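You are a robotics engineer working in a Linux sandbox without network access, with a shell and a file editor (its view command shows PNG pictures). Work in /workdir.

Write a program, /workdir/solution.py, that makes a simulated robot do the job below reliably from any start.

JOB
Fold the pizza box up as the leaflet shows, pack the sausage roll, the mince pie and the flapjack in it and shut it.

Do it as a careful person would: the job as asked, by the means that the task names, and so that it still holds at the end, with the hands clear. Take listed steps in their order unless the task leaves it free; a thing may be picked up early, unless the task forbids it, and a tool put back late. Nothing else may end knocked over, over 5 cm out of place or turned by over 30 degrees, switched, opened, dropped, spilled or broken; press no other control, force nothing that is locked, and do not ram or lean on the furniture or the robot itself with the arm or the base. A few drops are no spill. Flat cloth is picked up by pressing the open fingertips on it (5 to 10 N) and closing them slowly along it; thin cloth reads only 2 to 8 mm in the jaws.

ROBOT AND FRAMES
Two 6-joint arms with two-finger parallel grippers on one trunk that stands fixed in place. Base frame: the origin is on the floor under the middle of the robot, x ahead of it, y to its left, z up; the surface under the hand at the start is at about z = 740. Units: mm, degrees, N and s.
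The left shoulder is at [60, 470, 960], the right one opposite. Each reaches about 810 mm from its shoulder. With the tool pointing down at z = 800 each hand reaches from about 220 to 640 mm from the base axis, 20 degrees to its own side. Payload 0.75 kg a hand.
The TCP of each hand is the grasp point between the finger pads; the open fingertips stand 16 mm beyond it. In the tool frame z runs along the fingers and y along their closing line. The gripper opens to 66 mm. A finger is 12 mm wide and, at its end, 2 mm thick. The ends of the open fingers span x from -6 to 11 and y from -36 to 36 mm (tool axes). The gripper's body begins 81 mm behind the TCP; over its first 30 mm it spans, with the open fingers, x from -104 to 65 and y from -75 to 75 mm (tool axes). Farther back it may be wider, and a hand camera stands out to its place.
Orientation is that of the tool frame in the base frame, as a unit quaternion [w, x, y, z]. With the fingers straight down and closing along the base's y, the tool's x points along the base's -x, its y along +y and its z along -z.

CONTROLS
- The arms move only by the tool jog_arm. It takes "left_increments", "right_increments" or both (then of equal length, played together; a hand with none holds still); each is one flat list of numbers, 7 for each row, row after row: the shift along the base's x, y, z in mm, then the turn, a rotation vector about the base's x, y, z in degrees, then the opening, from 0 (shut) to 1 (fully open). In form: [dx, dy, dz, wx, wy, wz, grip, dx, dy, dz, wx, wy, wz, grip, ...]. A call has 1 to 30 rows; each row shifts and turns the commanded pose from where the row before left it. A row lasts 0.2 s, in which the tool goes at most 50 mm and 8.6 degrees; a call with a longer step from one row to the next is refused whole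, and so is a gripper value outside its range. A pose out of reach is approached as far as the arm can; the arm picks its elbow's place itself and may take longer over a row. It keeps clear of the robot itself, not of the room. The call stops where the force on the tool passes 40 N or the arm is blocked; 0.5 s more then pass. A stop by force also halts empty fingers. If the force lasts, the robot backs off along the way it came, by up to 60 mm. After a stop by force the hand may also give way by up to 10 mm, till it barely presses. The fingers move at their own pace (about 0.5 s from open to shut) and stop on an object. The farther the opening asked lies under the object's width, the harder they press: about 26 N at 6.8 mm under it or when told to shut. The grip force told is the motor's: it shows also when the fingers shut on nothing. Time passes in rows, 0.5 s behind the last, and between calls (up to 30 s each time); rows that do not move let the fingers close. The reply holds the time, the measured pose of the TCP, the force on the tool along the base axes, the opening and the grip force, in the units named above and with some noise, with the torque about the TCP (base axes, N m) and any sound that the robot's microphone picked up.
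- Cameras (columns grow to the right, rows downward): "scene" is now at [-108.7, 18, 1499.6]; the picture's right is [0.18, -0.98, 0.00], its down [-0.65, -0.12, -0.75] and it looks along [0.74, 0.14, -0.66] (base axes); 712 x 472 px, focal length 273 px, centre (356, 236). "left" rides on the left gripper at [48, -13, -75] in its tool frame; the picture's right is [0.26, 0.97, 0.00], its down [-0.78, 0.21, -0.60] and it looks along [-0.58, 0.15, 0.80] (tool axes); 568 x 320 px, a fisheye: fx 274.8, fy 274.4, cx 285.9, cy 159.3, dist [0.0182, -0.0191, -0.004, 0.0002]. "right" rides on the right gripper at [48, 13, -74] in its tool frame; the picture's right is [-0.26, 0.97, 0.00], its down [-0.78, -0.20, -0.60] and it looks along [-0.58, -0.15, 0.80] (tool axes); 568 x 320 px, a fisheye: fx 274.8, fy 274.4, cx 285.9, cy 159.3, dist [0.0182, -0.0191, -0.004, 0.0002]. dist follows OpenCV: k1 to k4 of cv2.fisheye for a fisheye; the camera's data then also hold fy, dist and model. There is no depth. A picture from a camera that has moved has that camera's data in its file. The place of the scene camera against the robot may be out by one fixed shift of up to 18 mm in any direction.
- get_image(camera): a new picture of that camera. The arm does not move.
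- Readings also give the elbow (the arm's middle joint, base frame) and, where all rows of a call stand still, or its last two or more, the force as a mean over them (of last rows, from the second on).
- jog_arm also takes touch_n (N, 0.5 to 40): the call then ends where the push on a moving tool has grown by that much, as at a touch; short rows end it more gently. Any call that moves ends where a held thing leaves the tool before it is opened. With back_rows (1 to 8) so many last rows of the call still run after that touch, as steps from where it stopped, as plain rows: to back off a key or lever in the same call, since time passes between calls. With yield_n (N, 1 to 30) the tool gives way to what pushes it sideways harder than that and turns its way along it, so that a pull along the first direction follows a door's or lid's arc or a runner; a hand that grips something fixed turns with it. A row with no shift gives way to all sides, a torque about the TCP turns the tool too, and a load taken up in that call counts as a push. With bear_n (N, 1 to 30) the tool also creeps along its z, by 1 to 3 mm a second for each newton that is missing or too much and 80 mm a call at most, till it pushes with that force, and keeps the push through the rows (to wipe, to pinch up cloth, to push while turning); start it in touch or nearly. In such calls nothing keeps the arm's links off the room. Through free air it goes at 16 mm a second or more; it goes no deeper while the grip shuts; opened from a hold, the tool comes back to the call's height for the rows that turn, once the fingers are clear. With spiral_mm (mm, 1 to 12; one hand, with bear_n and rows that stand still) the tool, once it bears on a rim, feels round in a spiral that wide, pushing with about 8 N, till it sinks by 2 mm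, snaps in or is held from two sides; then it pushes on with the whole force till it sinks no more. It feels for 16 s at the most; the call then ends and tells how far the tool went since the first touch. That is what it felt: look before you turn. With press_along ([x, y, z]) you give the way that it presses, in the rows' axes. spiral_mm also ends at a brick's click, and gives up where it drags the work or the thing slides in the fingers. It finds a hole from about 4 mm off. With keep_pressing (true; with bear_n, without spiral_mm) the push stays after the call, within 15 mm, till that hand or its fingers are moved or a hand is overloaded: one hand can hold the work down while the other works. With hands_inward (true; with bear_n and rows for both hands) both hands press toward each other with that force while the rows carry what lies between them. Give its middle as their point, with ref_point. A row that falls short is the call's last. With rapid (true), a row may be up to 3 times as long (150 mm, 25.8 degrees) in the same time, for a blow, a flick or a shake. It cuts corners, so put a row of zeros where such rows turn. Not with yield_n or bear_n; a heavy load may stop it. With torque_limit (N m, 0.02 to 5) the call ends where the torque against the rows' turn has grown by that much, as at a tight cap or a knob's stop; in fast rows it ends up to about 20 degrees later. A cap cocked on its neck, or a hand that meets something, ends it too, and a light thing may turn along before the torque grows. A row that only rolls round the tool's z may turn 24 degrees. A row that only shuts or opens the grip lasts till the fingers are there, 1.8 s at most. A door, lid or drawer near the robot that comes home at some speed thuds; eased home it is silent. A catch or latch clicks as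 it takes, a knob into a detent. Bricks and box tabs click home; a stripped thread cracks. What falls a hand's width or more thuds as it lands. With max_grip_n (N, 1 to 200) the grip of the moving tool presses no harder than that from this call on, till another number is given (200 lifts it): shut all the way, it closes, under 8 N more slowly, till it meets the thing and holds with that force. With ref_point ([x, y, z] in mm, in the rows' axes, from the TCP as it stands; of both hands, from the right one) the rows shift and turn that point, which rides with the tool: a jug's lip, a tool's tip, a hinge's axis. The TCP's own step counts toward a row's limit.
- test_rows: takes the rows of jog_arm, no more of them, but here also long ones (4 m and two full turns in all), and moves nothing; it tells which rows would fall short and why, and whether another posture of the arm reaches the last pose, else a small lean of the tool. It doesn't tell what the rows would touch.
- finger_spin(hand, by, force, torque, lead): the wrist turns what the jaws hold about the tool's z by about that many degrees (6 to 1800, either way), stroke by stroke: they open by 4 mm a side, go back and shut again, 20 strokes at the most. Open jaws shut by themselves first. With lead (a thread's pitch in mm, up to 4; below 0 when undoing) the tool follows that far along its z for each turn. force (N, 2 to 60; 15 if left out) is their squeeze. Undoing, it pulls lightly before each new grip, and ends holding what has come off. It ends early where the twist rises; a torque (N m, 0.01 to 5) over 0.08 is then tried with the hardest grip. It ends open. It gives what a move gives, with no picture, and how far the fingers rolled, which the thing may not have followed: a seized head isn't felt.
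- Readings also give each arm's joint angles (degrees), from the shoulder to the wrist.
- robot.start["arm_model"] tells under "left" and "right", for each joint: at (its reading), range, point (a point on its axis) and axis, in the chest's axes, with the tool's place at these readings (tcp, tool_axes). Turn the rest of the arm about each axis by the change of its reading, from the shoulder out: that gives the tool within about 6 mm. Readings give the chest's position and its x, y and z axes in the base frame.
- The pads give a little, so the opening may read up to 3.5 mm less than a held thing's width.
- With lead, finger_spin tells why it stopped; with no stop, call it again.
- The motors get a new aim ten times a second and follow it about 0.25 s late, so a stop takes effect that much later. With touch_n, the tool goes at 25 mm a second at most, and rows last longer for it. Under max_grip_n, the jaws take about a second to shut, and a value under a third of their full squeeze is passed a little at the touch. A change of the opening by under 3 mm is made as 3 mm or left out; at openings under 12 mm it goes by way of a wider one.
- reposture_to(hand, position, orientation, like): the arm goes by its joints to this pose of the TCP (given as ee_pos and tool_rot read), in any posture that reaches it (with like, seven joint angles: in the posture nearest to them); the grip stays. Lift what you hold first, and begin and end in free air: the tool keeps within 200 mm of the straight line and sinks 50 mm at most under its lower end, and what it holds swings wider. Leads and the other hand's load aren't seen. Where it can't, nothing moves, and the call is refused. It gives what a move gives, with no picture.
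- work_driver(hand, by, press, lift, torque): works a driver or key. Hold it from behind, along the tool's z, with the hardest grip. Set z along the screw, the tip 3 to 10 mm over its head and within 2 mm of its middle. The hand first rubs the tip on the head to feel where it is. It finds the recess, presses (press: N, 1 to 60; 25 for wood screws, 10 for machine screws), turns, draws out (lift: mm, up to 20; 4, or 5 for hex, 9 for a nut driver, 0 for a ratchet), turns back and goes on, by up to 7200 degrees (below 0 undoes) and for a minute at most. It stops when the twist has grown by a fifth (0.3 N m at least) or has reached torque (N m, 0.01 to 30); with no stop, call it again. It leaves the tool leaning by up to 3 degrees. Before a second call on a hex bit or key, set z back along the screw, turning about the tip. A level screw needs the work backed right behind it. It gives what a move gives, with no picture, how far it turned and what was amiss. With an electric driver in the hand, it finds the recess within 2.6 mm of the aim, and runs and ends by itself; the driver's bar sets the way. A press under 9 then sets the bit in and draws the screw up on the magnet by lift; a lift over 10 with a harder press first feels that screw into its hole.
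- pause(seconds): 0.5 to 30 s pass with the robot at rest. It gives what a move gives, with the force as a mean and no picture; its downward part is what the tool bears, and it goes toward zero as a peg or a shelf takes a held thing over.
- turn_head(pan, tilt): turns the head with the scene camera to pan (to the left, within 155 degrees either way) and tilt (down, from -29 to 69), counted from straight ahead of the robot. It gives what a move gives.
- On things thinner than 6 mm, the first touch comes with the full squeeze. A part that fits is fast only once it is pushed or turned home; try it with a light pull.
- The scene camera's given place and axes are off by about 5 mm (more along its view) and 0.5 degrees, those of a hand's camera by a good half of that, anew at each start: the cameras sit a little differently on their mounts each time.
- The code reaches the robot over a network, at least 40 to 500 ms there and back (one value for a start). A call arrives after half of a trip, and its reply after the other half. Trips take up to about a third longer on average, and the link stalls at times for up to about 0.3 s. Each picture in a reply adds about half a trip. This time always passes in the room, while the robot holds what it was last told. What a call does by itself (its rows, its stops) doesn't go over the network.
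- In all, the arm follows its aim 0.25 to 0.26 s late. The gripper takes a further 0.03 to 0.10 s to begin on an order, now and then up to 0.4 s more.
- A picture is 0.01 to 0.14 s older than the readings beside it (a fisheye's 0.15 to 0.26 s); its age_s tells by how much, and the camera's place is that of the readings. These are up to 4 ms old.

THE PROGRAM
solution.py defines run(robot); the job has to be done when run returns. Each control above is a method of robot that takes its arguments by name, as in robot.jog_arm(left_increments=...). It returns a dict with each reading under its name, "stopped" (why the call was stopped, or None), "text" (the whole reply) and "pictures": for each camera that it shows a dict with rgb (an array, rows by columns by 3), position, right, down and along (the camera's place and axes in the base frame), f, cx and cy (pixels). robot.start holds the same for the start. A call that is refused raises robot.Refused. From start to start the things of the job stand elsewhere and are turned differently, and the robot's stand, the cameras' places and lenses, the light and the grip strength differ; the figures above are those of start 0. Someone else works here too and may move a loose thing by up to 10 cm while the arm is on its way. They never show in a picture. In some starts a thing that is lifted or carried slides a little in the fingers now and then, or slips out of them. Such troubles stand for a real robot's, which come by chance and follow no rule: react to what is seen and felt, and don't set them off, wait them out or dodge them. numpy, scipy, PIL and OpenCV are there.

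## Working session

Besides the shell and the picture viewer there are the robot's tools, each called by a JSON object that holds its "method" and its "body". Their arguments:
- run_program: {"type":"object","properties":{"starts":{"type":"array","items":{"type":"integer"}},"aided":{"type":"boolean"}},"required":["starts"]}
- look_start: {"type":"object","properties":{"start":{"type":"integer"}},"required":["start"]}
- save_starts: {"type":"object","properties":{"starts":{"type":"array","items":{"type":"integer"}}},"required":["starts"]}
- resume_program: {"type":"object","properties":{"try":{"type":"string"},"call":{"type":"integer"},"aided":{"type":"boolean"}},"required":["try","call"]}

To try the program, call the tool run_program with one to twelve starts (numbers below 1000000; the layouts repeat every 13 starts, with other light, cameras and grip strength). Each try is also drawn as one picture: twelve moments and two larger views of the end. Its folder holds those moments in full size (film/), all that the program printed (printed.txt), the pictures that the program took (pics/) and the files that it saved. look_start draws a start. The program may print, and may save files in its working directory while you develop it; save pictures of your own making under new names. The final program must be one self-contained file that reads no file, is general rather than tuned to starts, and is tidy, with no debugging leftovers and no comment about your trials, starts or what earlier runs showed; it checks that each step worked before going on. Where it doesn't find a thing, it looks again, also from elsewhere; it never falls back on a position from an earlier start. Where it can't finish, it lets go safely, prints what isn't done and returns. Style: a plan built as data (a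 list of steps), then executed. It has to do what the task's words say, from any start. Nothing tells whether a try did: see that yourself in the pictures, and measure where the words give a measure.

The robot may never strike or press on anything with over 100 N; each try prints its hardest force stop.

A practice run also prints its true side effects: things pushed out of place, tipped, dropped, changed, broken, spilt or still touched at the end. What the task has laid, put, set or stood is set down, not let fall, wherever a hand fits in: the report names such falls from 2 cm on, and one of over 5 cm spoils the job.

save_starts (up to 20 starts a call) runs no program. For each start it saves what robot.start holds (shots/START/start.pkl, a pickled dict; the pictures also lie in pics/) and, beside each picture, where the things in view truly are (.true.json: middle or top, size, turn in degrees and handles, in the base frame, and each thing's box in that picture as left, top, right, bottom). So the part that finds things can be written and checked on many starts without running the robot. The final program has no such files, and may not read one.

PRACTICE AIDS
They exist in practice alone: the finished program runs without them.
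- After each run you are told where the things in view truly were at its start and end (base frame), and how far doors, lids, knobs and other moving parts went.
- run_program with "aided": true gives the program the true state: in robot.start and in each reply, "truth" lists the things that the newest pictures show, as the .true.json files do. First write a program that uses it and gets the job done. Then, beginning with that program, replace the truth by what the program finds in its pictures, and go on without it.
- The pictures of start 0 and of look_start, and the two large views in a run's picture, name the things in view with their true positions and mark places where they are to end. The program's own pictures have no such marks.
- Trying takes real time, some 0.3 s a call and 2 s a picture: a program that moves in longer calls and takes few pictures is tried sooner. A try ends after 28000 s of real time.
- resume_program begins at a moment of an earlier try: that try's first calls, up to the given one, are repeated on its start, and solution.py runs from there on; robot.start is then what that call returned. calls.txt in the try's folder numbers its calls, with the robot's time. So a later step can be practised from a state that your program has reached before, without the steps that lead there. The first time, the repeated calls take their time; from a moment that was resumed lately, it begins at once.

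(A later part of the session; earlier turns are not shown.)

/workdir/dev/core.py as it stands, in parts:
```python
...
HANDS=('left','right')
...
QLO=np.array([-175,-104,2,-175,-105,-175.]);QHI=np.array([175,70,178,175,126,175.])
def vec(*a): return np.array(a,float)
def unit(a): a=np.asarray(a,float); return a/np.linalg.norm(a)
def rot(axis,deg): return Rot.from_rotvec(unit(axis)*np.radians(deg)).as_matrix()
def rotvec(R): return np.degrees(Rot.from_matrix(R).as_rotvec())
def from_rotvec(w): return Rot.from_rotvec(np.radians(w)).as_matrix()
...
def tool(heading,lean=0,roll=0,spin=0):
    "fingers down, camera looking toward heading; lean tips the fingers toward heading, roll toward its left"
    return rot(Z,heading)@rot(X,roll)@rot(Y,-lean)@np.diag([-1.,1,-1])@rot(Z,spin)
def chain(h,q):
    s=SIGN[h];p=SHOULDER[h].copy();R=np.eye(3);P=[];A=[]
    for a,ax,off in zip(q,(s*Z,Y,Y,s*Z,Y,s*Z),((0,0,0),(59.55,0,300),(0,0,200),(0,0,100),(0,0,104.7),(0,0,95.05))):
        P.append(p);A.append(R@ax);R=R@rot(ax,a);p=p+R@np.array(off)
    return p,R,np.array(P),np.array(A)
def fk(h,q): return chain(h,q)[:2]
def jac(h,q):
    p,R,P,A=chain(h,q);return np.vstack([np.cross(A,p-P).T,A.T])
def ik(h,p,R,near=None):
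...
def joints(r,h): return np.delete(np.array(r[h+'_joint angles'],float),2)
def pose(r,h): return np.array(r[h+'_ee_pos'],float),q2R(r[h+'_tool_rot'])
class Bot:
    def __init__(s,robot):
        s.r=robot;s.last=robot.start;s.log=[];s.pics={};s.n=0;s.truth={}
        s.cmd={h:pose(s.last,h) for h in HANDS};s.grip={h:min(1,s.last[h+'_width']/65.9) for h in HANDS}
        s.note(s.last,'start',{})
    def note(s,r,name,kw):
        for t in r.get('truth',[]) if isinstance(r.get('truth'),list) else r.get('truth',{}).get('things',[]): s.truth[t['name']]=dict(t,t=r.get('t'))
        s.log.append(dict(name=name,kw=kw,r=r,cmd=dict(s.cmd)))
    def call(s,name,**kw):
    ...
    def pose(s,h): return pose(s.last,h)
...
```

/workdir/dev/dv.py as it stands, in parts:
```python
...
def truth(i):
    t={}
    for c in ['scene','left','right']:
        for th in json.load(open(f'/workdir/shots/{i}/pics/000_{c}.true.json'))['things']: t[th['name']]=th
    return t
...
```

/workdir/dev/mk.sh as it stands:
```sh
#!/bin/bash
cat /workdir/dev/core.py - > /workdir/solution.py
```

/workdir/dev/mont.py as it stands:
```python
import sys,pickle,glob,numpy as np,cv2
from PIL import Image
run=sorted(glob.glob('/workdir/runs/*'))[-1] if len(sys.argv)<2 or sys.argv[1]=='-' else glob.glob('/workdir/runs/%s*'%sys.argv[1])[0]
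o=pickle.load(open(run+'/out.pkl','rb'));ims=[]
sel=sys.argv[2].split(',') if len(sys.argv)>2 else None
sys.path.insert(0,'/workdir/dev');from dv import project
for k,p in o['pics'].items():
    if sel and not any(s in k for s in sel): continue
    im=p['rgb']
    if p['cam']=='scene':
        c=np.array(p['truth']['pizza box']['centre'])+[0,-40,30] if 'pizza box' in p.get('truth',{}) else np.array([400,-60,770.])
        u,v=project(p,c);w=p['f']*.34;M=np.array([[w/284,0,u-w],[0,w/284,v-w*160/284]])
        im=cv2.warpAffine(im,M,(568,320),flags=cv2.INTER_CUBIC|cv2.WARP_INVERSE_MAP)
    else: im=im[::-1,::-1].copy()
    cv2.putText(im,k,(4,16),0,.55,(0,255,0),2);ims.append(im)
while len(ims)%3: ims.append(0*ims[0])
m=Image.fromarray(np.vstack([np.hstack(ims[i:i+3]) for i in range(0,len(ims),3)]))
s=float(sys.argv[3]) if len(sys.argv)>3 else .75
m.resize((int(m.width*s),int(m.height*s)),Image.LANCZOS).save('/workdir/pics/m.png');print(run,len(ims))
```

{"method": "run_program", "body": {"starts": [4,7,17], "aided": true}}

```text
start 4: the program ran to its end; ended at 86 s after 50 calls; force stops 0; side effects: none; picture: runs/010_start4/film.png
truly, at the start (base frame, mm): pizza box middle [397.0, -62.0, 742.0], turned 180.0 degrees; sausage roll middle [317.0, 378.0, 759.0], turned -167.0 degrees; pizza box inside top [397.0, -63.0, 743.0], turned 180.0 degrees; mince pie middle [330.0, 294.0, 759.0], turned -171.0 degrees; flapjack middle [343.0, 210.0, 757.0], turned -176.0 degrees; pizza box right front ear middle [294.0, 51.0, 742.0], turned to 0.0 degrees (shut 90.0, open 0.0); pizza box right side middle [293.0, -61.0, 742.0], turned to -0.0 degrees (shut 90.0, open 0.0); pizza box front wall middle [398.0, 48.0, 742.0], turned to -0.0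 degrees (shut 90.0, open 0.0); pizza box wall top middle [398.0, 74.0, 742.0], turned to 0.0 degrees (shut 90.0, open 0.0); pizza box inner wall middle [398.0, 99.0, 742.0], turned to 0.0 degrees (shut 90.0, open 0.0); slate board middle [330.0, 294.0, 744.0], turned -171.0 degrees; pizza box right back ear middle [293.0, -170.0, 742.0], turned to -0.0 degrees (shut 90.0, open 0.0); pizza box back wall middle [397.0, -171.0, 742.0], turned to -0.0 degrees (shut 90.0, open 0.0); pizza box left front ear middle [502.0, 49.0, 742.0], turned to 0.0 degrees (shut 90.0, open 0.0); pizza box left side middle [501.0, -62.0, 742.0], turned to -0.0 degrees (shut 90.0, open 0.0); pizza box left back ear middle [501.0, -171.0, 742.0], turned to -0.0 degrees (shut 90.0, open 0.0)
truly, at the end (base frame, mm): pizza box middle [397.0, -62.0, 742.0], turned 180.0 degrees; sausage roll middle [317.0, 378.0, 759.0], turned -167.0 degrees; pizza box inside top [397.0, -63.0, 743.0], turned 180.0 degrees; mince pie middle [330.0, 294.0, 759.0], turned -171.0 degrees; flapjack middle [343.0, 210.0, 757.0], turned -176.0 degrees; pizza box left back ear middle [501.0, -171.0, 742.0], turned to -0.0 degrees (shut 90.0, open 0.0); slate board middle [330.0, 294.0, 744.0], turned -171.0 degrees; pizza box back wall middle [397.0, -171.0, 742.0], turned to -0.0 degrees (shut 90.0, open 0.0); pizza box inner wall middle [398.0, 99.0, 742.0], turned to 0.0 degrees (shut 90.0, open 0.0); pizza box left lid wing middle [490.0, -279.0, 741.0], turned to 0.0 degrees (shut 90.0, open 0.0); pizza box left side middle [501.0, -62.0, 742.0], turned to -0.0 degrees (shut 90.0, open 0.0); pizza box wall top middle [398.0, 74.0, 742.0], turned to 0.0 degrees (shut 90.0, open 0.0); pizza box lid middle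 [396.0, -275.0, 741.0], turned to 0.0 degrees (shut 90.0, open 0.0); pizza box front wall middle [398.0, 48.0, 742.0], turned to -0.0 degrees (shut 90.0, open 0.0); pizza box right front ear middle [294.0, 51.0, 742.0], turned to 0.0 degrees (shut 90.0, open 0.0); pizza box left front ear middle [502.0, 49.0, 742.0], turned to 0.0 degrees (shut 90.0, open 0.0)
truly, parts that move: pizza box right front ear turns from 90 (shut) to 0 (open) degrees: 0 at the start, 0 to 0 on the way, 0 at the end; pizza box right side turns from 90 (shut) to 0 (open) degrees: -0 at the start, -0 to -0 on the way, -0 at the end; pizza box front wall turns from 90 (shut) to 0 (open) degrees: -0 at the start, -0 to -0 on the way, -0 at the end; pizza box wall top turns from 90 (shut) to 0 (open) degrees: 0 at the start, 0 to 0 on the way, 0 at the end; pizza box inner wall turns from 90 (shut) to 0 (open) degrees: 0 at the start, 0 to 0 on the way, 0 at the end; pizza box right back ear turns from 90 (shut) to 0 (open) degrees: -0 at the start, -0 to -0 on the way, -0 at the end; pizza box back wall turns from 90 (shut) to 0 (open) degrees: -0 at the start, -0 to -0 on the way, -0 at the end; pizza box left front ear turns from 90 (shut) to 0 (open) degrees: 0 at the start, 0 to 0 on the way, 0 at the end

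start 7: the program ran to its end; ended at 98 s after 50 calls; force stops 0; side effects: none; picture: runs/010_start7/film.png
truly, at the start (base frame, mm): pizza box middle [468.0, -74.0, 742.0], turned -173.0 degrees; sausage roll middle [401.0, 244.0, 759.0], turned -16.0 degrees; pizza box inside top [468.0, -76.0, 743.0], turned -173.0 degrees; mince pie middle [431.0, 324.0, 759.0], turned -20.0 degrees; flapjack middle [460.0, 404.0, 757.0], turned -25.0 degrees; slate board middle [431.0, 324.0, 744.0], turned -20.0 degrees; pizza box right side middle [365.0, -87.0, 742.0], turned to -0.0 degrees (shut 90.0, open 0.0); pizza box right front ear middle [351.0, 24.0, 742.0], turned to -0.0 degrees (shut 90.0, open 0.0); pizza box inner wall middle [448.0, 86.0, 742.0], turned to 0.0 degrees (shut 90.0, open 0.0); pizza box right back ear middle [378.0, -195.0, 742.0], turned to -0.0 degrees (shut 90.0, open 0.0); pizza box wall top middle [451.0, 60.0, 742.0], turned to 0.0 degrees (shut 90.0, open 0.0); pizza box front wall middle [454.0, 35.0, 742.0], turned to -0.0 degrees (shut 90.0, open 0.0); pizza box back wall middle [482.0, -182.0, 742.0], turned to -0.0 degrees (shut 90.0, open 0.0); pizza box left front ear middle [557.0, 50.0, 742.0], turned to -0.0 degrees (shut 90.0, open 0.0); pizza box right lid wing middle [401.0, -300.0, 741.0], turned to 0.0 degrees (shut 90.0, open 0.0); pizza box left side middle [571.0, -61.0, 742.0], turned to -0.0 degrees (shut 90.0, open 0.0)
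truly, at the end (base frame, mm): pizza box middle [468.0, -74.0, 742.0], turned -173.0 degrees; sausage roll middle [401.0, 244.0, 759.0], turned -16.0 degrees; pizza box inside top [468.0, -76.0, 743.0], turned -173.0 degrees; mince pie middle [431.0, 324.0, 759.0], turned -20.0 degrees; flapjack middle [460.0, 404.0, 757.0], turned -25.0 degrees; slate board middle [431.0, 324.0, 744.0], turned -20.0 degrees; pizza box right back ear middle [378.0, -195.0, 742.0], turned to -0.0 degrees (shut 90.0, open 0.0); pizza box right lid wing middle [401.0, -300.0, 741.0], turned to 0.0 degrees (shut 90.0, open 0.0); pizza box inner wall middle [448.0, 86.0, 742.0], turned to 0.0 degrees (shut 90.0, open 0.0); pizza box back wall middle [482.0, -182.0, 742.0], turned to -0.0 degrees (shut 90.0, open 0.0); pizza box lid middle [494.0, -285.0, 741.0], turned to 0.0 degrees (shut 90.0, open 0.0); pizza box wall top middle [451.0, 60.0, 742.0], turned to 0.0 degrees (shut 90.0, open 0.0); pizza box front wall middle [454.0, 35.0, 742.0], turned to -0.0 degrees (shut 90.0, open 0.0); pizza box right side middle [365.0, -87.0, 742.0], turned to -0.0 degrees (shut 90.0, open 0.0); pizza box left front ear middle [557.0, 50.0, 742.0], turned to -0.0 degrees (shut 90.0, open 0.0); pizza box lid flap middle [507.0, -384.0, 741.0], turned to -0.0 degrees (shut 90.0, open 0.0)
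truly, parts that move: pizza box right side turns from 90 (shut) to 0 (open) degrees: -0 at the start, -0 to -0 on the way, -0 at the end; pizza box right front ear turns from 90 (shut) to 0 (open) degrees: -0 at the start, -0 to -0 on the way, -0 at the end; pizza box inner wall turns from 90 (shut) to 0 (open) degrees: 0 at the start, 0 to 0 on the way, 0 at the end; pizza box right back ear turns from 90 (shut) to 0 (open) degrees: -0 at the start, -0 to -0 on the way, -0 at the end; pizza box wall top turns from 90 (shut) to 0 (open) degrees: 0 at the start, 0 to 0 on the way, 0 at the end; pizza box front wall turns from 90 (shut) to 0 (open) degrees: -0 at the start, -0 to -0 on the way, -0 at the end; pizza box back wall turns from 90 (shut) to 0 (open) degrees: -0 at the start, -0 to -0 on the way, -0 at the end; pizza box left front ear turns from 90 (shut) to 0 (open) degrees: -0 at the start, -0 to -0 on the way, -0 at the end

start 17: the program ran to its end; ended at 89 s after 50 calls; force stops 0; side effects: none; picture: runs/010_start17/film.png
truly, at the start (base frame, mm): pizza box middle [397.0, -62.0, 742.0], turned 180.0 degrees; sausage roll middle [317.0, 378.0, 759.0], turned -167.0 degrees; pizza box inside top [397.0, -63.0, 743.0], turned 180.0 degrees; mince pie middle [330.0, 294.0, 759.0], turned -171.0 degrees; flapjack middle [343.0, 210.0, 757.0], turned -176.0 degrees; pizza box right front ear middle [294.0, 51.0, 742.0], turned to 0.0 degrees (shut 90.0, open 0.0); pizza box right side middle [293.0, -61.0, 742.0], turned to -0.0 degrees (shut 90.0, open 0.0); pizza box front wall middle [398.0, 48.0, 742.0], turned to -0.0 degrees (shut 90.0, open 0.0); pizza box wall top middle [398.0, 74.0, 742.0], turned to 0.0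 degrees (shut 90.0, open 0.0); pizza box inner wall middle [398.0, 99.0, 742.0], turned to 0.0 degrees (shut 90.0, open 0.0); pizza box right back ear middle [293.0, -170.0, 742.0], turned to -0.0 degrees (shut 90.0, open 0.0); pizza box back wall middle [397.0, -171.0, 742.0], turned to -0.0 degrees (shut 90.0, open 0.0); pizza box left front ear middle [502.0, 49.0, 742.0], turned to 0.0 degrees (shut 90.0, open 0.0); pizza box left side middle [501.0, -62.0, 742.0], turned to -0.0 degrees (shut 90.0, open 0.0); slate board middle [330.0, 294.0, 744.0], turned -171.0 degrees; pizza box left back ear middle [501.0, -171.0, 742.0], turned to -0.0 degrees (shut 90.0, open 0.0)
truly, at the end (base frame, mm): pizza box middle [397.0, -62.0, 742.0], turned 180.0 degrees; sausage roll middle [317.0, 378.0, 759.0], turned -167.0 degrees; pizza box inside top [397.0, -63.0, 743.0], turned 180.0 degrees; mince pie middle [330.0, 294.0, 759.0], turned -171.0 degrees; flapjack middle [343.0, 210.0, 757.0], turned -176.0 degrees; pizza box left back ear middle [501.0, -171.0, 742.0], turned to -0.0 degrees (shut 90.0, open 0.0); pizza box inner wall middle [398.0, 99.0, 742.0], turned to 0.0 degrees (shut 90.0, open 0.0); pizza box left lid wing middle [490.0, -279.0, 741.0], turned to 0.0 degrees (shut 90.0, open 0.0); pizza box wall top middle [398.0, 74.0, 742.0], turned to 0.0 degrees (shut 90.0, open 0.0); pizza box left front ear middle [502.0, 49.0, 742.0], turned to 0.0 degrees (shut 90.0, open 0.0); pizza box left side middle [501.0, -62.0, 742.0], turned to -0.0 degrees (shut 90.0, open 0.0); pizza box back wall middle [397.0, -171.0, 742.0], turned to -0.0 degrees (shut 90.0, open 0.0); pizza box front wall middle [398.0, 48.0, 742.0], turned to -0.0 degrees (shut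 90.0, open 0.0); pizza box lid middle [396.0, -275.0, 741.0], turned to 0.0 degrees (shut 90.0, open 0.0); slate board middle [330.0, 294.0, 744.0], turned -171.0 degrees; pizza box right front ear middle [294.0, 51.0, 742.0], turned to 0.0 degrees (shut 90.0, open 0.0)
truly, parts that move: pizza box right front ear turns from 90 (shut) to 0 (open) degrees: 0 at the start, 0 to 0 on the way, 0 at the end; pizza box right side turns from 90 (shut) to 0 (open) degrees: -0 at the start, -0 to -0 on the way, -0 at the end; pizza box front wall turns from 90 (shut) to 0 (open) degrees: -0 at the start, -0 to -0 on the way, -0 at the end; pizza box wall top turns from 90 (shut) to 0 (open) degrees: 0 at the start, 0 to 0 on the way, 0 at the end; pizza box inner wall turns from 90 (shut) to 0 (open) degrees: 0 at the start, 0 to 0 on the way, 0 at the end; pizza box right back ear turns from 90 (shut) to 0 (open) degrees: -0 at the start, -0 to -0 on the way, -0 at the end; pizza box back wall turns from 90 (shut) to 0 (open) degrees: -0 at the start, -0 to -0 on the way, -0 at the end; pizza box left front ear turns from 90 (shut) to 0 (open) degrees: 0 at the start, 0 to 0 on the way, 0 at the end
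```

```bash
cd /workdir; cat > dev/ident2.py <<'E'
import sys,glob;sys.path.insert(0,'/workdir/dev')
from core import *
np.set_printoptions(precision=2,suppress=True,linewidth=170)
def grav(h,q):
    p,R,Pj,A=chain(h,q);m=[0,.8,.4,.3,.2,.6];cm=[Pj[0],(Pj[1]+Pj[2])/2,(Pj[2]+Pj[3])/2,(Pj[3]+Pj[4])/2,(Pj[4]+Pj[5])/2,Pj[5]]
    return np.array([sum(A[j]@np.cross(cm[k]-Pj[j],vec(0,0,-9.81*m[k])) for k in range(j,6)) for j in range(6)])/1000
for run in sorted(glob.glob('/workdir/runs/*'))[-3:]:
  o=pickle.load(open(run+'/out.pkl','rb'));L=o['log'][3:]
  for h in HANDS:
    E=[];S=[];G=[]
    for e0,e in zip(L[0::2],L[1::2]):
        r=e['r'];qq=joints(r,h);qc=ik(h,*e['cmd'][h],qq);qr=ik(h,*pose(r,h),qq);q0=ik(h,*e0['cmd'][h],qq)
        E.append(qr-qc);S.append(np.sign(qc-q0));G.append(grav(h,qr))
    E,S,G=map(np.array,(E,S,G));out=[]
    for j in range(6):
        s,g=S[:,j],G[:,j]
        A=np.c_[1+0*s,-s] if j not in (1,2) else np.c_[1+0*s,-s,g-g.mean(),-s*(g-g.mean())]
        x=np.linalg.lstsq(A,E[:,j],rcond=None)[0];out.append('%s±%.2f'%(x,np.std(E[:,j]-A@x)))
    print(run[-10:],h[0],*out,G.mean(0)[1:3],G.std(0)[1:3])
E
python3 dev/ident2.py
```

```text
10_start17 l [-0.15  0.18]±0.19 [0.9  0.68 0.1  0.12]±0.24 [0.53 0.36 0.47 0.22]±0.35 [-0.    0.16]±0.22 [-0.01  0.1 ]±0.28 [-0.02  0.16]±0.27 [5.91 3.17] [0.88 0.2 ]
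10_start17 r [0.06 0.13]±0.12 [0.93 0.71 0.17 0.02]±0.16 [0.45 0.36 0.23 0.18]±0.24 [-0.03  0.15]±0.19 [-0.01  0.27]±0.19 [-0.06  0.06]±0.29 [5.53 3.05] [1.23 0.32]
010_start4 l [-0.2   0.17]±0.18 [1.06 0.76 0.13 0.1 ]±0.16 [ 0.44  0.45  0.09 -0.51]±0.18 [0.07 0.1 ]±0.33 [0.11 0.21]±0.25 [-0.25  0.17]±0.37 [5.79 3.18] [1.2  0.23]
010_start4 r [0.07 0.13]±0.11 [1.04 0.68 0.13 0.04]±0.11 [0.42 0.39 0.38 0.21]±0.16 [-0.04  0.1 ]±0.25 [0.05 0.15]±0.17 [0.06 0.17]±0.35 [5.61 3.19] [0.97 0.24]
010_start7 l [-0.02  0.11]±0.13 [1.03 0.69 0.13 0.06]±0.13 [ 0.65  0.38  0.22 -0.29]±0.17 [-0.18  0.13]±0.26 [-0.18  0.12]±0.23 [0.02 0.09]±0.40 [5.9  3.11] [0.9  0.27]
010_start7 r [0.09 0.04]±0.15 [0.82 0.68 0.13 0.01]±0.12 [0.58 0.29 0.05 0.31]±0.15 [-0.02  0.18]±0.22 [-0.13  0.12]±0.22 [-0.1   0.15]±0.29 [5.5  3.11] [1.11 0.24]
```

```bash
cd /workdir; cp dev/core.py dev/core_old.py; python3 - <<'E'
s=open('dev/core.py').read()
s=s[:s.index('class Bot:')]
s+='''
import re
MASS=(0,.8,.4,.3,.2,.6)
def gravity(h,q):
    p,R,P,A=chain(h,q);mid=np.vstack([(P[:-1]+P[1:])/2,P[5]])
    return np.array([sum(A[j]@np.cross(mid[k]-P[j],-9.81e-3*MASS[k]*Z) for k in range(j,6)) for j in range(6)])
def lag(h,q,way):
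    g=gravity(h,q);sag=vec(0,.17,.16,0,0,0)*g;fr=vec(.17,0,0,.17,.2,.15)+vec(0,.12,.12,0,0,0)*np.abs(g)
    return sag-way*fr
OFF={'left':vec(0.7,2.7,-3.8,-4,3.2,1.7),'right':vec(-1.9,0.6,-1.3,2.4,3.1,-0.7)}
class Arm:
    def __init__(s,h,r):
        s.h=h;s.off=OFF[h].copy();s.way=np.zeros(6);s.trim=np.zeros(6);s.cmd=pose(r,h);s.grip=min(1,r[h+'_width']/65.9)
        s.read(r);s.aim=s.true();s.turn=s.q.copy()
    def read(s,r):
        j=joints(r,s.h);q=ik(s.h,*pose(r,s.h),j);s.q=j if q is None else q
    def true(s): return fk(s.h,s.q+s.off)
    def command(s,p,R):
        q=ik(s.h,p,R,s.turn+s.off)
        if q is None: raise SystemExit('UNREACHABLE %s %s'%(s.h,p))
        q=q-s.off;d=q-s.turn;mv=np.abs(d)>.08
        s.way[mv]=np.sign(d[mv]);s.turn[mv]=q[mv]
        qc=q-lag(s.h,q,s.way)+s.trim
        if (qc<QLO).any() or (qc>QHI).any(): print('  JOINT LIMIT',s.h,qc)
        return fk(s.h,qc)
class Bot:
    def __init__(s,robot):
        s.r=robot;s.last=robot.start;s.log=[];s.pics={};s.n=0;s.truth={}
        s.arm={h:Arm(h,s.last) for h in HANDS}
        s.note(s.last,'start',{});s.refresh()
    def note(s,r,name,kw):
        for t in r.get('truth',[]): s.truth[t['name']]=dict(t,t=r.get('t',s.last.get('t')))
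        s.log.append(dict(name=name,kw=kw,r=r,cmd={h:a.cmd for h,a in s.arm.items()},aim={h:a.aim for h,a in s.arm.items()}))
    def call(s,name,**kw):
        r=getattr(s.r,name)(**kw);s.n+=1
        if 'left_ee_pos' in r:
            s.last=r
            for a in s.arm.values(): a.read(r)
        s.note(r,name,kw);return r
    def pic(s,cam,name=None):
        r=s.call('get_image',camera=cam);p=dict(r['pictures'][cam]);p['read']={k:v for k,v in s.last.items() if k not in('pictures','truth','text')};p['cam']=cam;p['truth']=dict(s.truth)
        s.pics['%03d_%s'%(s.n,name or cam)]=p;return p
    def sync(s,h,tip,R):
        a=s.arm[h];a.aim=(vec(*tip)-16*R[:,2],R);a.cmd=a.command(*a.aim);q=Rot.from_matrix(a.cmd[1]).as_quat()
        s.call('reposture_to',hand=h,position=[float(x) for x in a.cmd[0]],orientation=[float(x) for x in (q[3],*q[:3])])
    def refresh(s):
        b=s.truth['pizza box'];s.c=vec(*b['centre'][:2],740);s.th=b['yaw']%360-180;s.B=rot(Z,s.th)
    def rows(s,h,path,step,astep):
        a=s.arm[h];p0,R0=a.aim;g0=a.grip;out=[]
        for wp in path:
            R=s.B@wp[1];p=s.c+s.B@vec(*wp[0])-16*R[:,2];g=wp[2] if len(wp)>2 and wp[2] is not None else g0
            w=rotvec(R@R0.T);d=p-p0
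            n=max(wp[3] if len(wp)>3 else 1,int(np.ceil(max(np.linalg.norm(d)/step,np.linalg.norm(w)/astep))))
            for k in range(1,n+1): out.append((p0+d*k/n,from_rotvec(w*k/n)@R0,g0+(g-g0)*k/n))
            p0,R0,g0=p,R,g
        return out
    def go(s,left=None,right=None,step=33,astep=6,tag=None,**kw):
        paths={h:s.rows(h,p if isinstance(p,list) else [p],step,astep) for h,p in (('left',left),('right',right)) if p is not None}
        n=max(map(len,paths.values()));stopped=None
        for h in paths: paths[h]+=[paths[h][-1]]*(n-len(paths[h]))
        for i in range(0,n,30):
            args={};cmds={}
            for h,path in paths.items():
                a=s.arm[h];flat=[];cmds[h]=[a.cmd]
                for p,R,g in path[i:i+30]:
                    c=a.command(p,R);flat+=[*(c[0]-a.cmd[0]),*rotvec(c[1]@a.cmd[1].T),min(1,max(0,g))];a.cmd=c;a.aim=(p,R);a.grip=g;cmds[h].append(c)
                args[h+'_increments']=[float(x) for x in flat]
            r=s.call('jog_arm',**args,**kw);stopped=r['stopped']
            extra=[l for l in r['text'].split('\\n') if not l.startswith(('t:','left_','right_','chest','head pan','left joints allow','right joints allow','stops so far')) and l.strip()]
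            if extra and 'as much as was asked' not in extra[0]: print('  #%d'%s.n,' / '.join(extra)[:300])
            if stopped or 'bear_n' in kw or 'yield_n' in kw or any('short' in e for e in extra):
                for h in paths:
                    a=s.arm[h];m=pose(r,h);a.aim=a.true();a.turn=a.q.copy();a.cmd=m
                    if stopped and "row's line" in stopped:
                        k=int(re.search(r'row (\\d+)',stopped).group(1));c0,c1=cmds[h][k-1],cmds[h][k];d=unit(c1[0]-c0[0]+1e-9)
                        a.cmd=(c0[0]+d*((m[0]-c0[0])@d),c1[1]);a.grip=paths[h][i+k-1][2]
                break
        if tag is not None:
            for h in paths: s.show(h,tag)
        return stopped
    def tip(s,h):
        p,R=s.arm[h].true();return s.B.T@(p+16*R[:,2]-s.c),s.B.T@R
    def aim(s,h):
        p,R=s.arm[h].aim;return s.B.T@(p+16*R[:,2]-s.c),s.B.T@R
    def settle(s,h,tol=1.,tries=3):
        a=s.arm[h]
        for _ in range(tries):
            if np.linalg.norm(s.tip(h)[0]-s.aim(h)[0])<tol: break
            e=ik(h,*a.aim,a.q)-a.off-a.q
            back=(e*a.way<0)&(np.abs(e)>.12);a.way[back]*=-1
            a.trim+=np.where(back,0,e);s.go(**{h:s.aim(h)})
    def show(s,h,tag=''):
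        t,R=s.tip(h);r=s.last
        print('#%d'%s.n,tag,h[0],'tip',t,'err',t-s.aim(h)[0],'F',(s.B.T@vec(*r[h+'_force'])).round(),'w',r[h+'_width'],s.angles())
    def angles(s):
        b=s.truth['pizza box'];t=b['t'];d=s.B.T@(vec(*b['centre'])-s.c)
        return 'box %.0f,%.0f,%.0f %+.0f° t%s '%(*d,(b['yaw']-s.th)%360-180,b.get('tilt'))+' '.join('%s=%.0f'%(''.join(w[0] for w in n[10:].split()),v['now']) for n,v in sorted(s.truth.items()) if 'now' in v and v['t']==t and abs(v['now'])>=1)
    def shift(s,h,d,n=1,g=None,**kw):
        t,R=s.aim(h);return s.go(**{h:(t+d,R,g,n)},**kw)
    def touch(s,h,tip,R,g=None,force=6,tag=None):
        tip=vec(*tip);s.arm[h].trim[:]=0
        s.go(**{h:[(tip+50*Z,R,g),(tip+12*Z,R,g,2)]});s.settle(h,1.5,2)
        s.go(**{h:(tip-15*Z,R,g)},touch_n=force,step=3,tag=tag)
        return s.tip(h)[0]
    def hold(s,h,u,v,R,g=1,depth=5,z=3):
        s.touch(h,(u,v,z+6*np.hypot(*R[:2,2])),R,g);s.shift(h,-depth*Z,2,tag='hold')
    def save(s):
        for e in s.log: e['r']={k:v for k,v in e['r'].items() if k!='pictures'}
        pickle.dump(dict(log=s.log,pics=s.pics),open('out.pkl','wb'))
def at(tip,R,toward,g=1):
    "middle of the fingertips when the finger on the side toward is at tip"
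    return vec(*tip)-np.sign(R[:,1]@toward)*33*g*R[:,1]
def cs(a): return np.cos(np.radians(a)),np.sin(np.radians(a))
def run(robot):
    b=Bot(robot)
    try: exp(b)
    except SystemExit as e: print('EXIT',e)
    finally: b.save()
'''
open('dev/core.py','w').write(s)
E
dev/mk.sh <<'E'
def exp(b):
    b.sync('right',(330,-250,900),tool(80,10));b.sync('left',(380,100,900),tool(-80,30))
    b.hold('left',0,40,tool(-90,40))
    b.shift('left',(25,0,0),5,tag='drag');b.refresh()
    R=tool(90,20,-20);v=-45;h='right'
    W=lambda u,z,n=1:(at((u,v,z),R,-X),R,1,n)
    t=b.touch(h,W(-132,2)[0],R,1,tag='touch');z0=t[2]-W(0,0)[0][2];print('z0',z0)
    b.pic('right')
    b.go(right=[W(-132,z0),W(-120,z0,5)],tag='push');b.pic('right')
    def arc(a,r): return W(-81.5-r*cs(a)[0],z0+r*cs(a)[1])
    b.go(right=[arc(a,38) for a in (0,4,8,12,16)],tag=16);b.pic('right')
    b.go(right=[arc(a,36) for a in (20,25,30)],tag=30);b.pic('right')
    if b.truth['pizza box right side']['now']<5: return
    for top in (45,60,90,120,150):
        b.go(right=[arc(a,35) for a in np.arange(20,top+1,5)],tag=top);b.pic('right')
        b.go(right=[arc(a,35) for a in np.arange(top,0,-10)]);print(b.angles())
    b.call('pause',seconds=20);print(b.angles())
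E
```

```text
(no output)
```

{"method": "run_program", "body": {"starts": [4], "aided": true}}

```text
start 4: the program ran to its end; ended at 22 s after 17 calls; force stops 0; side effects: none; picture: runs/011_start4/film.png
truly, at the start (base frame, mm): pizza box middle [397.0, -62.0, 742.0], turned 180.0 degrees; sausage roll middle [317.0, 378.0, 759.0], turned -167.0 degrees; pizza box inside top [397.0, -63.0, 743.0], turned 180.0 degrees; mince pie middle [330.0, 294.0, 759.0], turned -171.0 degrees; flapjack middle [343.0, 210.0, 757.0], turned -176.0 degrees; pizza box right front ear middle [294.0, 51.0, 742.0], turned to 0.0 degrees (shut 90.0, open 0.0); pizza box right side middle [293.0, -61.0, 742.0], turned to -0.0 degrees (shut 90.0, open 0.0); pizza box front wall middle [398.0, 48.0, 742.0], turned to -0.0 degrees (shut 90.0, open 0.0); pizza box wall top middle [398.0, 74.0, 742.0], turned to 0.0 degrees (shut 90.0, open 0.0); pizza box inner wall middle [398.0, 99.0, 742.0], turned to 0.0 degrees (shut 90.0, open 0.0); slate board middle [330.0, 294.0, 744.0], turned -171.0 degrees; pizza box right back ear middle [293.0, -170.0, 742.0], turned to -0.0 degrees (shut 90.0, open 0.0); pizza box back wall middle [397.0, -171.0, 742.0], turned to -0.0 degrees (shut 90.0, open 0.0); pizza box left front ear middle [502.0, 49.0, 742.0], turned to 0.0 degrees (shut 90.0, open 0.0); pizza box left side middle [501.0, -62.0, 742.0], turned to -0.0 degrees (shut 90.0, open 0.0); pizza box left back ear middle [501.0, -171.0, 742.0], turned to -0.0 degrees (shut 90.0, open 0.0)
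truly, at the end (base frame, mm): pizza box middle [398.0, -62.0, 742.0], turned 180.0 degrees; sausage roll middle [317.0, 378.0, 759.0], turned -167.0 degrees; pizza box inside top [398.0, -64.0, 743.0], turned 180.0 degrees; mince pie middle [330.0, 294.0, 759.0], turned -171.0 degrees; flapjack middle [343.0, 210.0, 757.0], turned -176.0 degrees; pizza box front wall middle [399.0, 47.0, 742.0], turned to 0.0 degrees (shut 90.0, open 0.0); pizza box right back ear middle [294.0, -171.0, 742.0], turned to 0.0 degrees (shut 90.0, open 0.0); pizza box right side middle [294.0, -62.0, 742.0], turned to 0.0 degrees (shut 90.0, open 0.0); pizza box wall top middle [399.0, 73.0, 742.0], turned to 0.0 degrees (shut 90.0, open 0.0); pizza box left side middle [502.0, -63.0, 742.0], turned to 0.0 degrees (shut 90.0, open 0.0); pizza box inner wall middle [399.0, 98.0, 742.0], turned to 0.0 degrees (shut 90.0, open 0.0); pizza box back wall middle [398.0, -172.0, 742.0], turned to -0.0 degrees (shut 90.0, open 0.0); pizza box right front ear middle [295.0, 50.0, 742.0], turned to 0.0 degrees (shut 90.0, open 0.0); pizza box right lid wing middle [303.0, -278.0, 742.0], turned to 0.0 degrees (shut 90.0, open 0.0); pizza box left back ear middle [501.0, -172.0, 742.0], turned to 0.0 degrees (shut 90.0, open 0.0); pizza box lid middle [397.0, -276.0, 741.0], turned to 0.0 degrees (shut 90.0, open 0.0)
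truly, parts that move: pizza box right front ear turns from 90 (shut) to 0 (open) degrees: 0 at the start, 0 to 0 on the way, 0 at the end; pizza box right side turns from 90 (shut) to 0 (open) degrees: -0 at the start, -0 to -0 on the way, 0 at the end; pizza box front wall turns from 90 (shut) to 0 (open) degrees: -0 at the start, -0 to -0 on the way, 0 at the end; pizza box wall top turns from 90 (shut) to 0 (open) degrees: 0 at the start, 0 to 0 on the way, 0 at the end; pizza box inner wall turns from 90 (shut) to 0 (open) degrees: 0 at the start, 0 to 0 on the way, 0 at the end; pizza box right back ear turns from 90 (shut) to 0 (open) degrees: -0 at the start, -0 to -0 on the way, 0 at the end; pizza box back wall turns from 90 (shut) to 0 (open) degrees: -0 at the start, -0 to -0 on the way, -0 at the end; pizza box left front ear turns from 90 (shut) to 0 (open) degrees: 0 at the start, 0 to 0 on the way, 0 at the end
#7 hold l tip [ 2.7 41.   5.2] err [-0.1  0.7  5. ] F [-0.  0. -1.] w 66.0 box 1,0,2 +0° t0 
#8 drag l tip [28.7 42.6 10.7] err [ 0.9  2.3 10.5] F [-8.  5.  3.] w 66.0 box 1,0,2 +0° t0 
  #9 right hand out of reach, approached as far as the arm can: row 8 (row 8: the arm would meet the robot's body; short by 10.0 mm and 0.0 degrees)
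  #10 right hand out of reach, approached as far as the arm can: row 2 (row 2: the arm would meet the robot's body; short by 3.0 mm and 0.0 degrees)
#10 touch r tip [-103.1  -43.7   31.7] err [0. 0. 0.] F [-1.  1.  1.] w 66.0 box 0,0,2 +0° t0 
z0 20.43008469083562
#12 push r tip [-89.6 -44.2  33.7] err [-0.6  0.8  2. ] F [-3. -5.  4.] w 66.0 box 0,0,2 +0° t0 
#14 16 r tip [-88.5 -43.9  43. ] err [-1.5  1.1  0.8] F [ 1.  0. -6.] w 66.0 box 0,0,2 +0° t0 
#16 30 r tip [-82.7 -43.7  50.9] err [-1.   1.3  1.2] F [ 1.  1. -6.] w 66.0 box 0,0,2 +0° t0
```

```bash
cd /workdir; python3 dev/mont.py
```

```text
/workdir/runs/011_start4 6
```

View /workdir/pics/m.png

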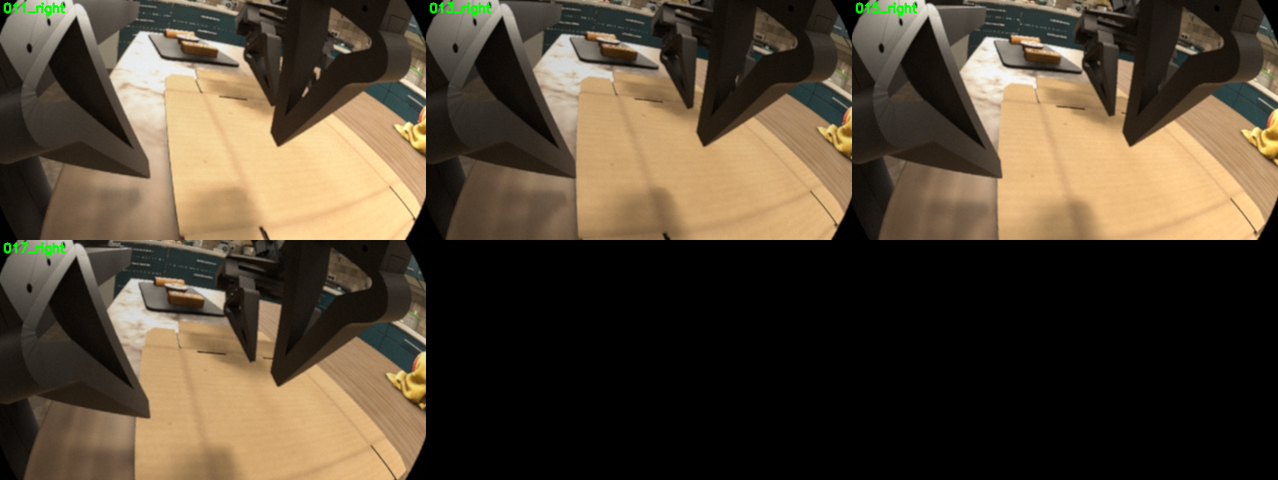

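```bash
cd /workdir; cat > dev/lg.py <<'E'
import sys,glob;sys.path.insert(0,'/workdir/dev')
from core import *
np.set_printoptions(precision=2,suppress=True,linewidth=190)
run=sorted(glob.glob('/workdir/runs/*'))[-1] if sys.argv[1]=='-' else glob.glob('/workdir/runs/%s*'%sys.argv[1])[0]
o=pickle.load(open(run+'/out.pkl','rb'))
for i,e in enumerate(o['log']):
    if not int(sys.argv[2])<=i<=int(sys.argv[3]): continue
    for h in HANDS:
        if h+'_increments' in e['kw'] or e['kw'].get('hand')==h:
            r=e['r'];qq=joints(r,h);qc=ik(h,*e['cmd'][h],qq);qr=ik(h,*pose(r,h),qq)
            F=np.array(r[h+'_force']);T=np.array(r[h+'_ft_torque']);J=jac(h,qq)
            print(i,h[0],qq.round(),'e',qr-qc,'p',pose(r,h)[0],'dp',(pose(r,h)[0]-e['cmd'][h][0]).round(1),'F',F,'tau',(J[:3].T@F/1000+J[3:].T@T).round(1),(r['stopped'] or '')[:18])
E
python3 dev/lg.py - 0 9
```

```text
1 r [ 37.  -0. 121.   6.  51. -49.] e [ 0.33  1.33 -0.01 -0.51  0.18  0.89] p [ 329.4 -247.7  913.4] dp [-1.8 -0.5 -8.3] F [ 7.2  5.7 -0.5] tau [-0.  -0.  -2.8  0.  -1.6 -0. ] 
2 l [ 41.  13. 107.  32.  38. -59.] e [-0.05  0.26 -0.02 -0.51  0.43  0.49] p [375.  113.7 920.9] dp [-0.8  1.5 -3. ] F [ 0.1 -0.1  3.1] tau [ 0.1 -1.3 -1.   0.1 -0.  -0.1] 
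3 l [ 46.  44.  87.  62.  28. -92.] e [-0.04  0.34  0.87  0.08  0.22 -0.13] p [402.9  -2.9 782. ] dp [-4.9  4.6 -8.4] F [-5.5  5.5  3.9] tau [ 0.8 -0.8  1.6 -0.3  1.1 -0. ] 
4 l [ 46.  45.  87.  62.  28. -92.] e [ 0.27  0.31  0.84  0.38 -0.16 -0.57] p [404.9  -2.8 782.2] dp [-5.8  2.3 -7.6] F [-4.   2.9  4.5] tau [ 1.  -1.6  0.4  0.   1.  -0. ] 
5 l [ 46.  45.  87.  61.  28. -91.] e [ 0.26  0.28  0.81  0.01 -0.42 -0.1 ] p [405.2  -1.5 781.6] dp [-4.7  2.7 -7.5] F [-6.9  6.   3.2] tau [ 1.  -0.3  2.1 -0.2  1.1  0.1] 
6 l [ 46.  46.  86.  64.  28. -94.] e [ 0.03 -1.3   1.01 -1.77  0.86  2.1 ] p [407.3  -1.2 767.8] dp [-4.9  2.8  5.8] F [ 0.2 -0.6  0.8] tau [ 0.1 -0.6 -0.5  0.2 -0.   0. ] stopped in row 8 (
7 l [ 46.  46.  86.  63.  28. -92.] e [ 0.33 -0.41  0.82 -2.03  0.57  1.92] p [407.1  -0.9 768. ] dp [-7.6  2.8 -2.5] F [-0.4  0.3 -1. ] tau [ 0.   0.6  0.4 -0.1 -0.1 -0. ] 
8 l [ 43.  48.  81.  58.  31. -88.] e [ 0.12 -1.18  1.28 -1.73  0.52  1.92] p [432.7  -0.9 774.5] dp [-5.7  3.9  2.8] F [-7.5  5.1  3.3] tau [ 1.4 -0.4  1.9 -0.1  1.2  0.1] 
9 r [ 62.  22. 125. -45.   6.   8.] e [  0.2   -0.8   -0.43  10.91   1.75 -10.58] p [ 272.1 -100.3  788.3] dp [ 0.8 -0.5  4.9] F [-1.3  0.8  2. ] tau [ 0.6 -0.7 -0.4 -0.  -0.1 -0. ] 
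```

```bash
cd /workdir; python3 - <<'E'
s=open('dev/core.py').read()
s=s.replace("s.trim=np.zeros(6);s.cmd=pose(r,h);","s.bias=np.zeros(6);")
s=s.replace("s.read(r);s.aim=s.true();s.turn=s.q.copy()","s.read(r);s.aim=s.true();s.resync(0)\n    def resync(s,k=1):\n        s.turn=s.q.copy();s.cmd=fk(s.h,s.q-lag(s.h,s.q,s.way*k))")
s=s.replace("def command(s,p,R):","def command(s,p,R,steady=False):")
s=s.replace("s.way[mv]=np.sign(d[mv]);s.turn[mv]=q[mv]","s.turn[mv]=q[mv]\n        if not steady: s.way[mv]=np.sign(d[mv])")
s=s.replace("+s.trim\n","\n")
s=s.replace("tag=None,**kw):\n        paths","tag=None,steady=False,**kw):\n        paths")
s=s.replace("c=a.command(p,R);flat","c=a.command(p,R,steady or 'touch_n' in kw);flat")
a=s.index("                    a=s.arm[h];m=pose(r,h)");z=s.index("                break\n        if tag")
s=s[:a]+'''                    a=s.arm[h];a.aim=a.true();a.resync(0 if stopped else 1)
                    if stopped and "row's line" in stopped:
                        k=int(re.search(r'row (\\d+)',stopped).group(1));c0,c1=cmds[h][k-1],cmds[h][k];d=unit(c1[0]-c0[0]+1e-9)
                        a.cmd=(c0[0]+d*((a.cmd[0]-c0[0])@d),c1[1]);a.grip=paths[h][i+k-1][2];a.aim=(a.aim[0],paths[h][i+k-1][1])
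'''+s[z:]
a=s.index("            e=ik(h,*a.aim,a.q)-a.off-a.q");z=s.index("    def show(s,h")
s=s[:a]+"            a.resync();s.go(**{h:s.aim(h)})\n"+s[z:]
s=s.replace("tip=vec(*tip);s.arm[h].trim[:]=0","tip=vec(*tip)")
s=s.replace("s.go(**{h:[(tip+50*Z,R,g),(tip+12*Z,R,g,2)]});s.settle(h,1.5,2)","s.go(**{h:[(tip+60*Z,R,g),(tip+22*Z,R,g,2)]});s.arm[h].resync();s.go(**{h:(tip+10*Z,R,g,2)})")
s=s.replace("s.shift(h,-depth*Z,2,tag='hold')","s.shift(h,-depth*Z,2,tag='hold',steady=True)")
open('dev/core.py','w').write(s)
E
dev/mk.sh <<'E'
def exp(b):
    b.go(right=((-60,-200,160),tool(80,10)),left=((0,160,160),tool(-80,30)))
    b.hold('left',0,40,tool(-75,40))
    b.shift('left',(35,0,0),5,tag='drag',steady=True);b.refresh()
    R=tool(90,10,-20);v=-45;h='right'
    W=lambda u,z,n=1:(at((u,v,z),R,-X),R,1,n)
    t=b.touch(h,W(-132,2)[0],R,1,tag='touch');z0=t[2]-W(0,0)[0][2];print('z0',z0)
    b.pic('right')
    b.go(right=[W(-132,z0),W(-120,z0,5)],tag='push',steady=True);b.pic('right')
    def arc(a,r): return W(-81.5-r*cs(a)[0],z0+r*cs(a)[1])
    b.go(right=[arc(a,38) for a in (0,4,8,12,16)],tag=16);b.pic('right')
    b.go(right=[arc(a,36) for a in (20,25,30)],tag=30);b.pic('right')
    if b.truth['pizza box right side']['now']<5: return
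    for top in (45,60,90,120,150):
        b.go(right=[arc(a,35) for a in np.arange(20,top+1,5)],tag=top);b.pic('right')
        b.go(right=[arc(a,35) for a in np.arange(top,0,-10)]);print(b.angles())
    b.call('pause',seconds=20);print(b.angles())
E
```

```text
(no output)
```

{"method": "run_program", "body": {"starts": [4], "aided": true}}

```text
start 4: the program ran to its end; ended at 21 s after 16 calls; force stops 0; side effects: none; picture: runs/012_start4/film.png
truly, at the start (base frame, mm): pizza box middle [397.0, -62.0, 742.0], turned 180.0 degrees; sausage roll middle [317.0, 378.0, 759.0], turned -167.0 degrees; pizza box inside top [397.0, -63.0, 743.0], turned 180.0 degrees; mince pie middle [330.0, 294.0, 759.0], turned -171.0 degrees; flapjack middle [343.0, 210.0, 757.0], turned -176.0 degrees; pizza box right front ear middle [294.0, 51.0, 742.0], turned to 0.0 degrees (shut 90.0, open 0.0); pizza box right side middle [293.0, -61.0, 742.0], turned to -0.0 degrees (shut 90.0, open 0.0); pizza box front wall middle [398.0, 48.0, 742.0], turned to -0.0 degrees (shut 90.0, open 0.0); pizza box wall top middle [398.0, 74.0, 742.0], turned to 0.0 degrees (shut 90.0, open 0.0); pizza box inner wall middle [398.0, 99.0, 742.0], turned to 0.0 degrees (shut 90.0, open 0.0); slate board middle [330.0, 294.0, 744.0], turned -171.0 degrees; pizza box right back ear middle [293.0, -170.0, 742.0], turned to -0.0 degrees (shut 90.0, open 0.0); pizza box back wall middle [397.0, -171.0, 742.0], turned to -0.0 degrees (shut 90.0, open 0.0); pizza box left front ear middle [502.0, 49.0, 742.0], turned to 0.0 degrees (shut 90.0, open 0.0); pizza box left side middle [501.0, -62.0, 742.0], turned to -0.0 degrees (shut 90.0, open 0.0); pizza box left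 back ear middle [501.0, -171.0, 742.0], turned to -0.0 degrees (shut 90.0, open 0.0)
truly, at the end (base frame, mm): pizza box middle [425.0, -75.0, 742.0], turned 178.0 degrees; sausage roll middle [317.0, 378.0, 759.0], turned -167.0 degrees; pizza box inside top [425.0, -77.0, 743.0], turned 178.0 degrees; mince pie middle [330.0, 294.0, 759.0], turned -171.0 degrees; flapjack middle [343.0, 210.0, 757.0], turned -176.0 degrees; pizza box front wall middle [429.0, 34.0, 742.0], turned to 0.0 degrees (shut 90.0, open 0.0); pizza box right side middle [321.0, -71.0, 742.0], turned to -0.0 degrees (shut 90.0, open 0.0); pizza box right back ear middle [317.0, -180.0, 742.0], turned to 0.0 degrees (shut 90.0, open 0.0); pizza box wall top middle [430.0, 60.0, 742.0], turned to -0.0 degrees (shut 90.0, open 0.0); pizza box inner wall middle [431.0, 85.0, 742.0], turned to -0.0 degrees (shut 90.0, open 0.0); pizza box right front ear middle [326.0, 41.0, 742.0], turned to 0.0 degrees (shut 90.0, open 0.0); pizza box back wall middle [421.0, -184.0, 742.0], turned to -0.0 degrees (shut 90.0, open 0.0); pizza box left side middle [529.0, -79.0, 742.0], turned to 0.0 degrees (shut 90.0, open 0.0); pizza box right lid wing middle [323.0, -288.0, 742.0], turned to 0.0 degrees (shut 90.0, open 0.0); pizza box lid middle [417.0, -288.0, 742.0], turned to 0.0 degrees (shut 90.0, open 0.0); pizza box left back ear middle [525.0, -188.0, 742.0], turned to 0.0 degrees (shut 90.0, open 0.0)
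truly, parts that move: pizza box right front ear turns from 90 (shut) to 0 (open) degrees: 0 at the start, 0 to 0 on the way, 0 at the end; pizza box right side turns from 90 (shut) to 0 (open) degrees: -0 at the start, -0 to -0 on the way, -0 at the end; pizza box front wall turns from 90 (shut) to 0 (open) degrees: -0 at the start, -0 to -0 on the way, 0 at the end; pizza box wall top turns from 90 (shut) to 0 (open) degrees: 0 at the start, 0 to 0 on the way, -0 at the end; pizza box inner wall turns from 90 (shut) to 0 (open) degrees: 0 at the start, 0 to 0 on the way, -0 at the end; pizza box right back ear turns from 90 (shut) to 0 (open) degrees: -0 at the start, -0 to -0 on the way, 0 at the end; pizza box back wall turns from 90 (shut) to 0 (open) degrees: -0 at the start, -0 to -0 on the way, -0 at the end; pizza box left front ear turns from 90 (shut) to 0 (open) degrees: 0 at the start, 0 to 0 on the way, 0 at the end
#5 hold l tip [ 5.  36.5  5.7] err [ 2.8 -2.9  4.8] F [-6.  7. 12.] w 66.0 box 4,-4,1 +0° t0 
#6 drag l tip [31.6 30.6  5. ] err [-5.7 -8.8  4.1] F [-9.  6. 10.] w 66.0 box 26,-13,1 -3° t0 
#9 touch r tip [-99.4 -44.9  13.4] err [0. 0. 0.] F [-0. -1.  2.] w 65.7 box 1,0,1 +0° t0 
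z0 2.160082211184962
#11 push r tip [-98.6 -43.2  13.9] err [-9.6  1.8  0.4] F [-16. -20.  25.] w 66.0 box 1,0,2 +0° t0 
#13 16 r tip [-86.3 -42.8  21.3] err [ 0.7  2.2 -2.6] F [ 0.  1. -7.] w 66.0 box 2,0,2 +1° t0 
#15 30 r tip [-80.  -42.7  28.7] err [ 1.6  2.3 -2.8] F [ 1. -0. -6.] w 66.0 box 2,0,2 +1° t0
```

```bash
cd /workdir; python3 dev/mont.py
```

```text
/workdir/runs/012_start4 6
```

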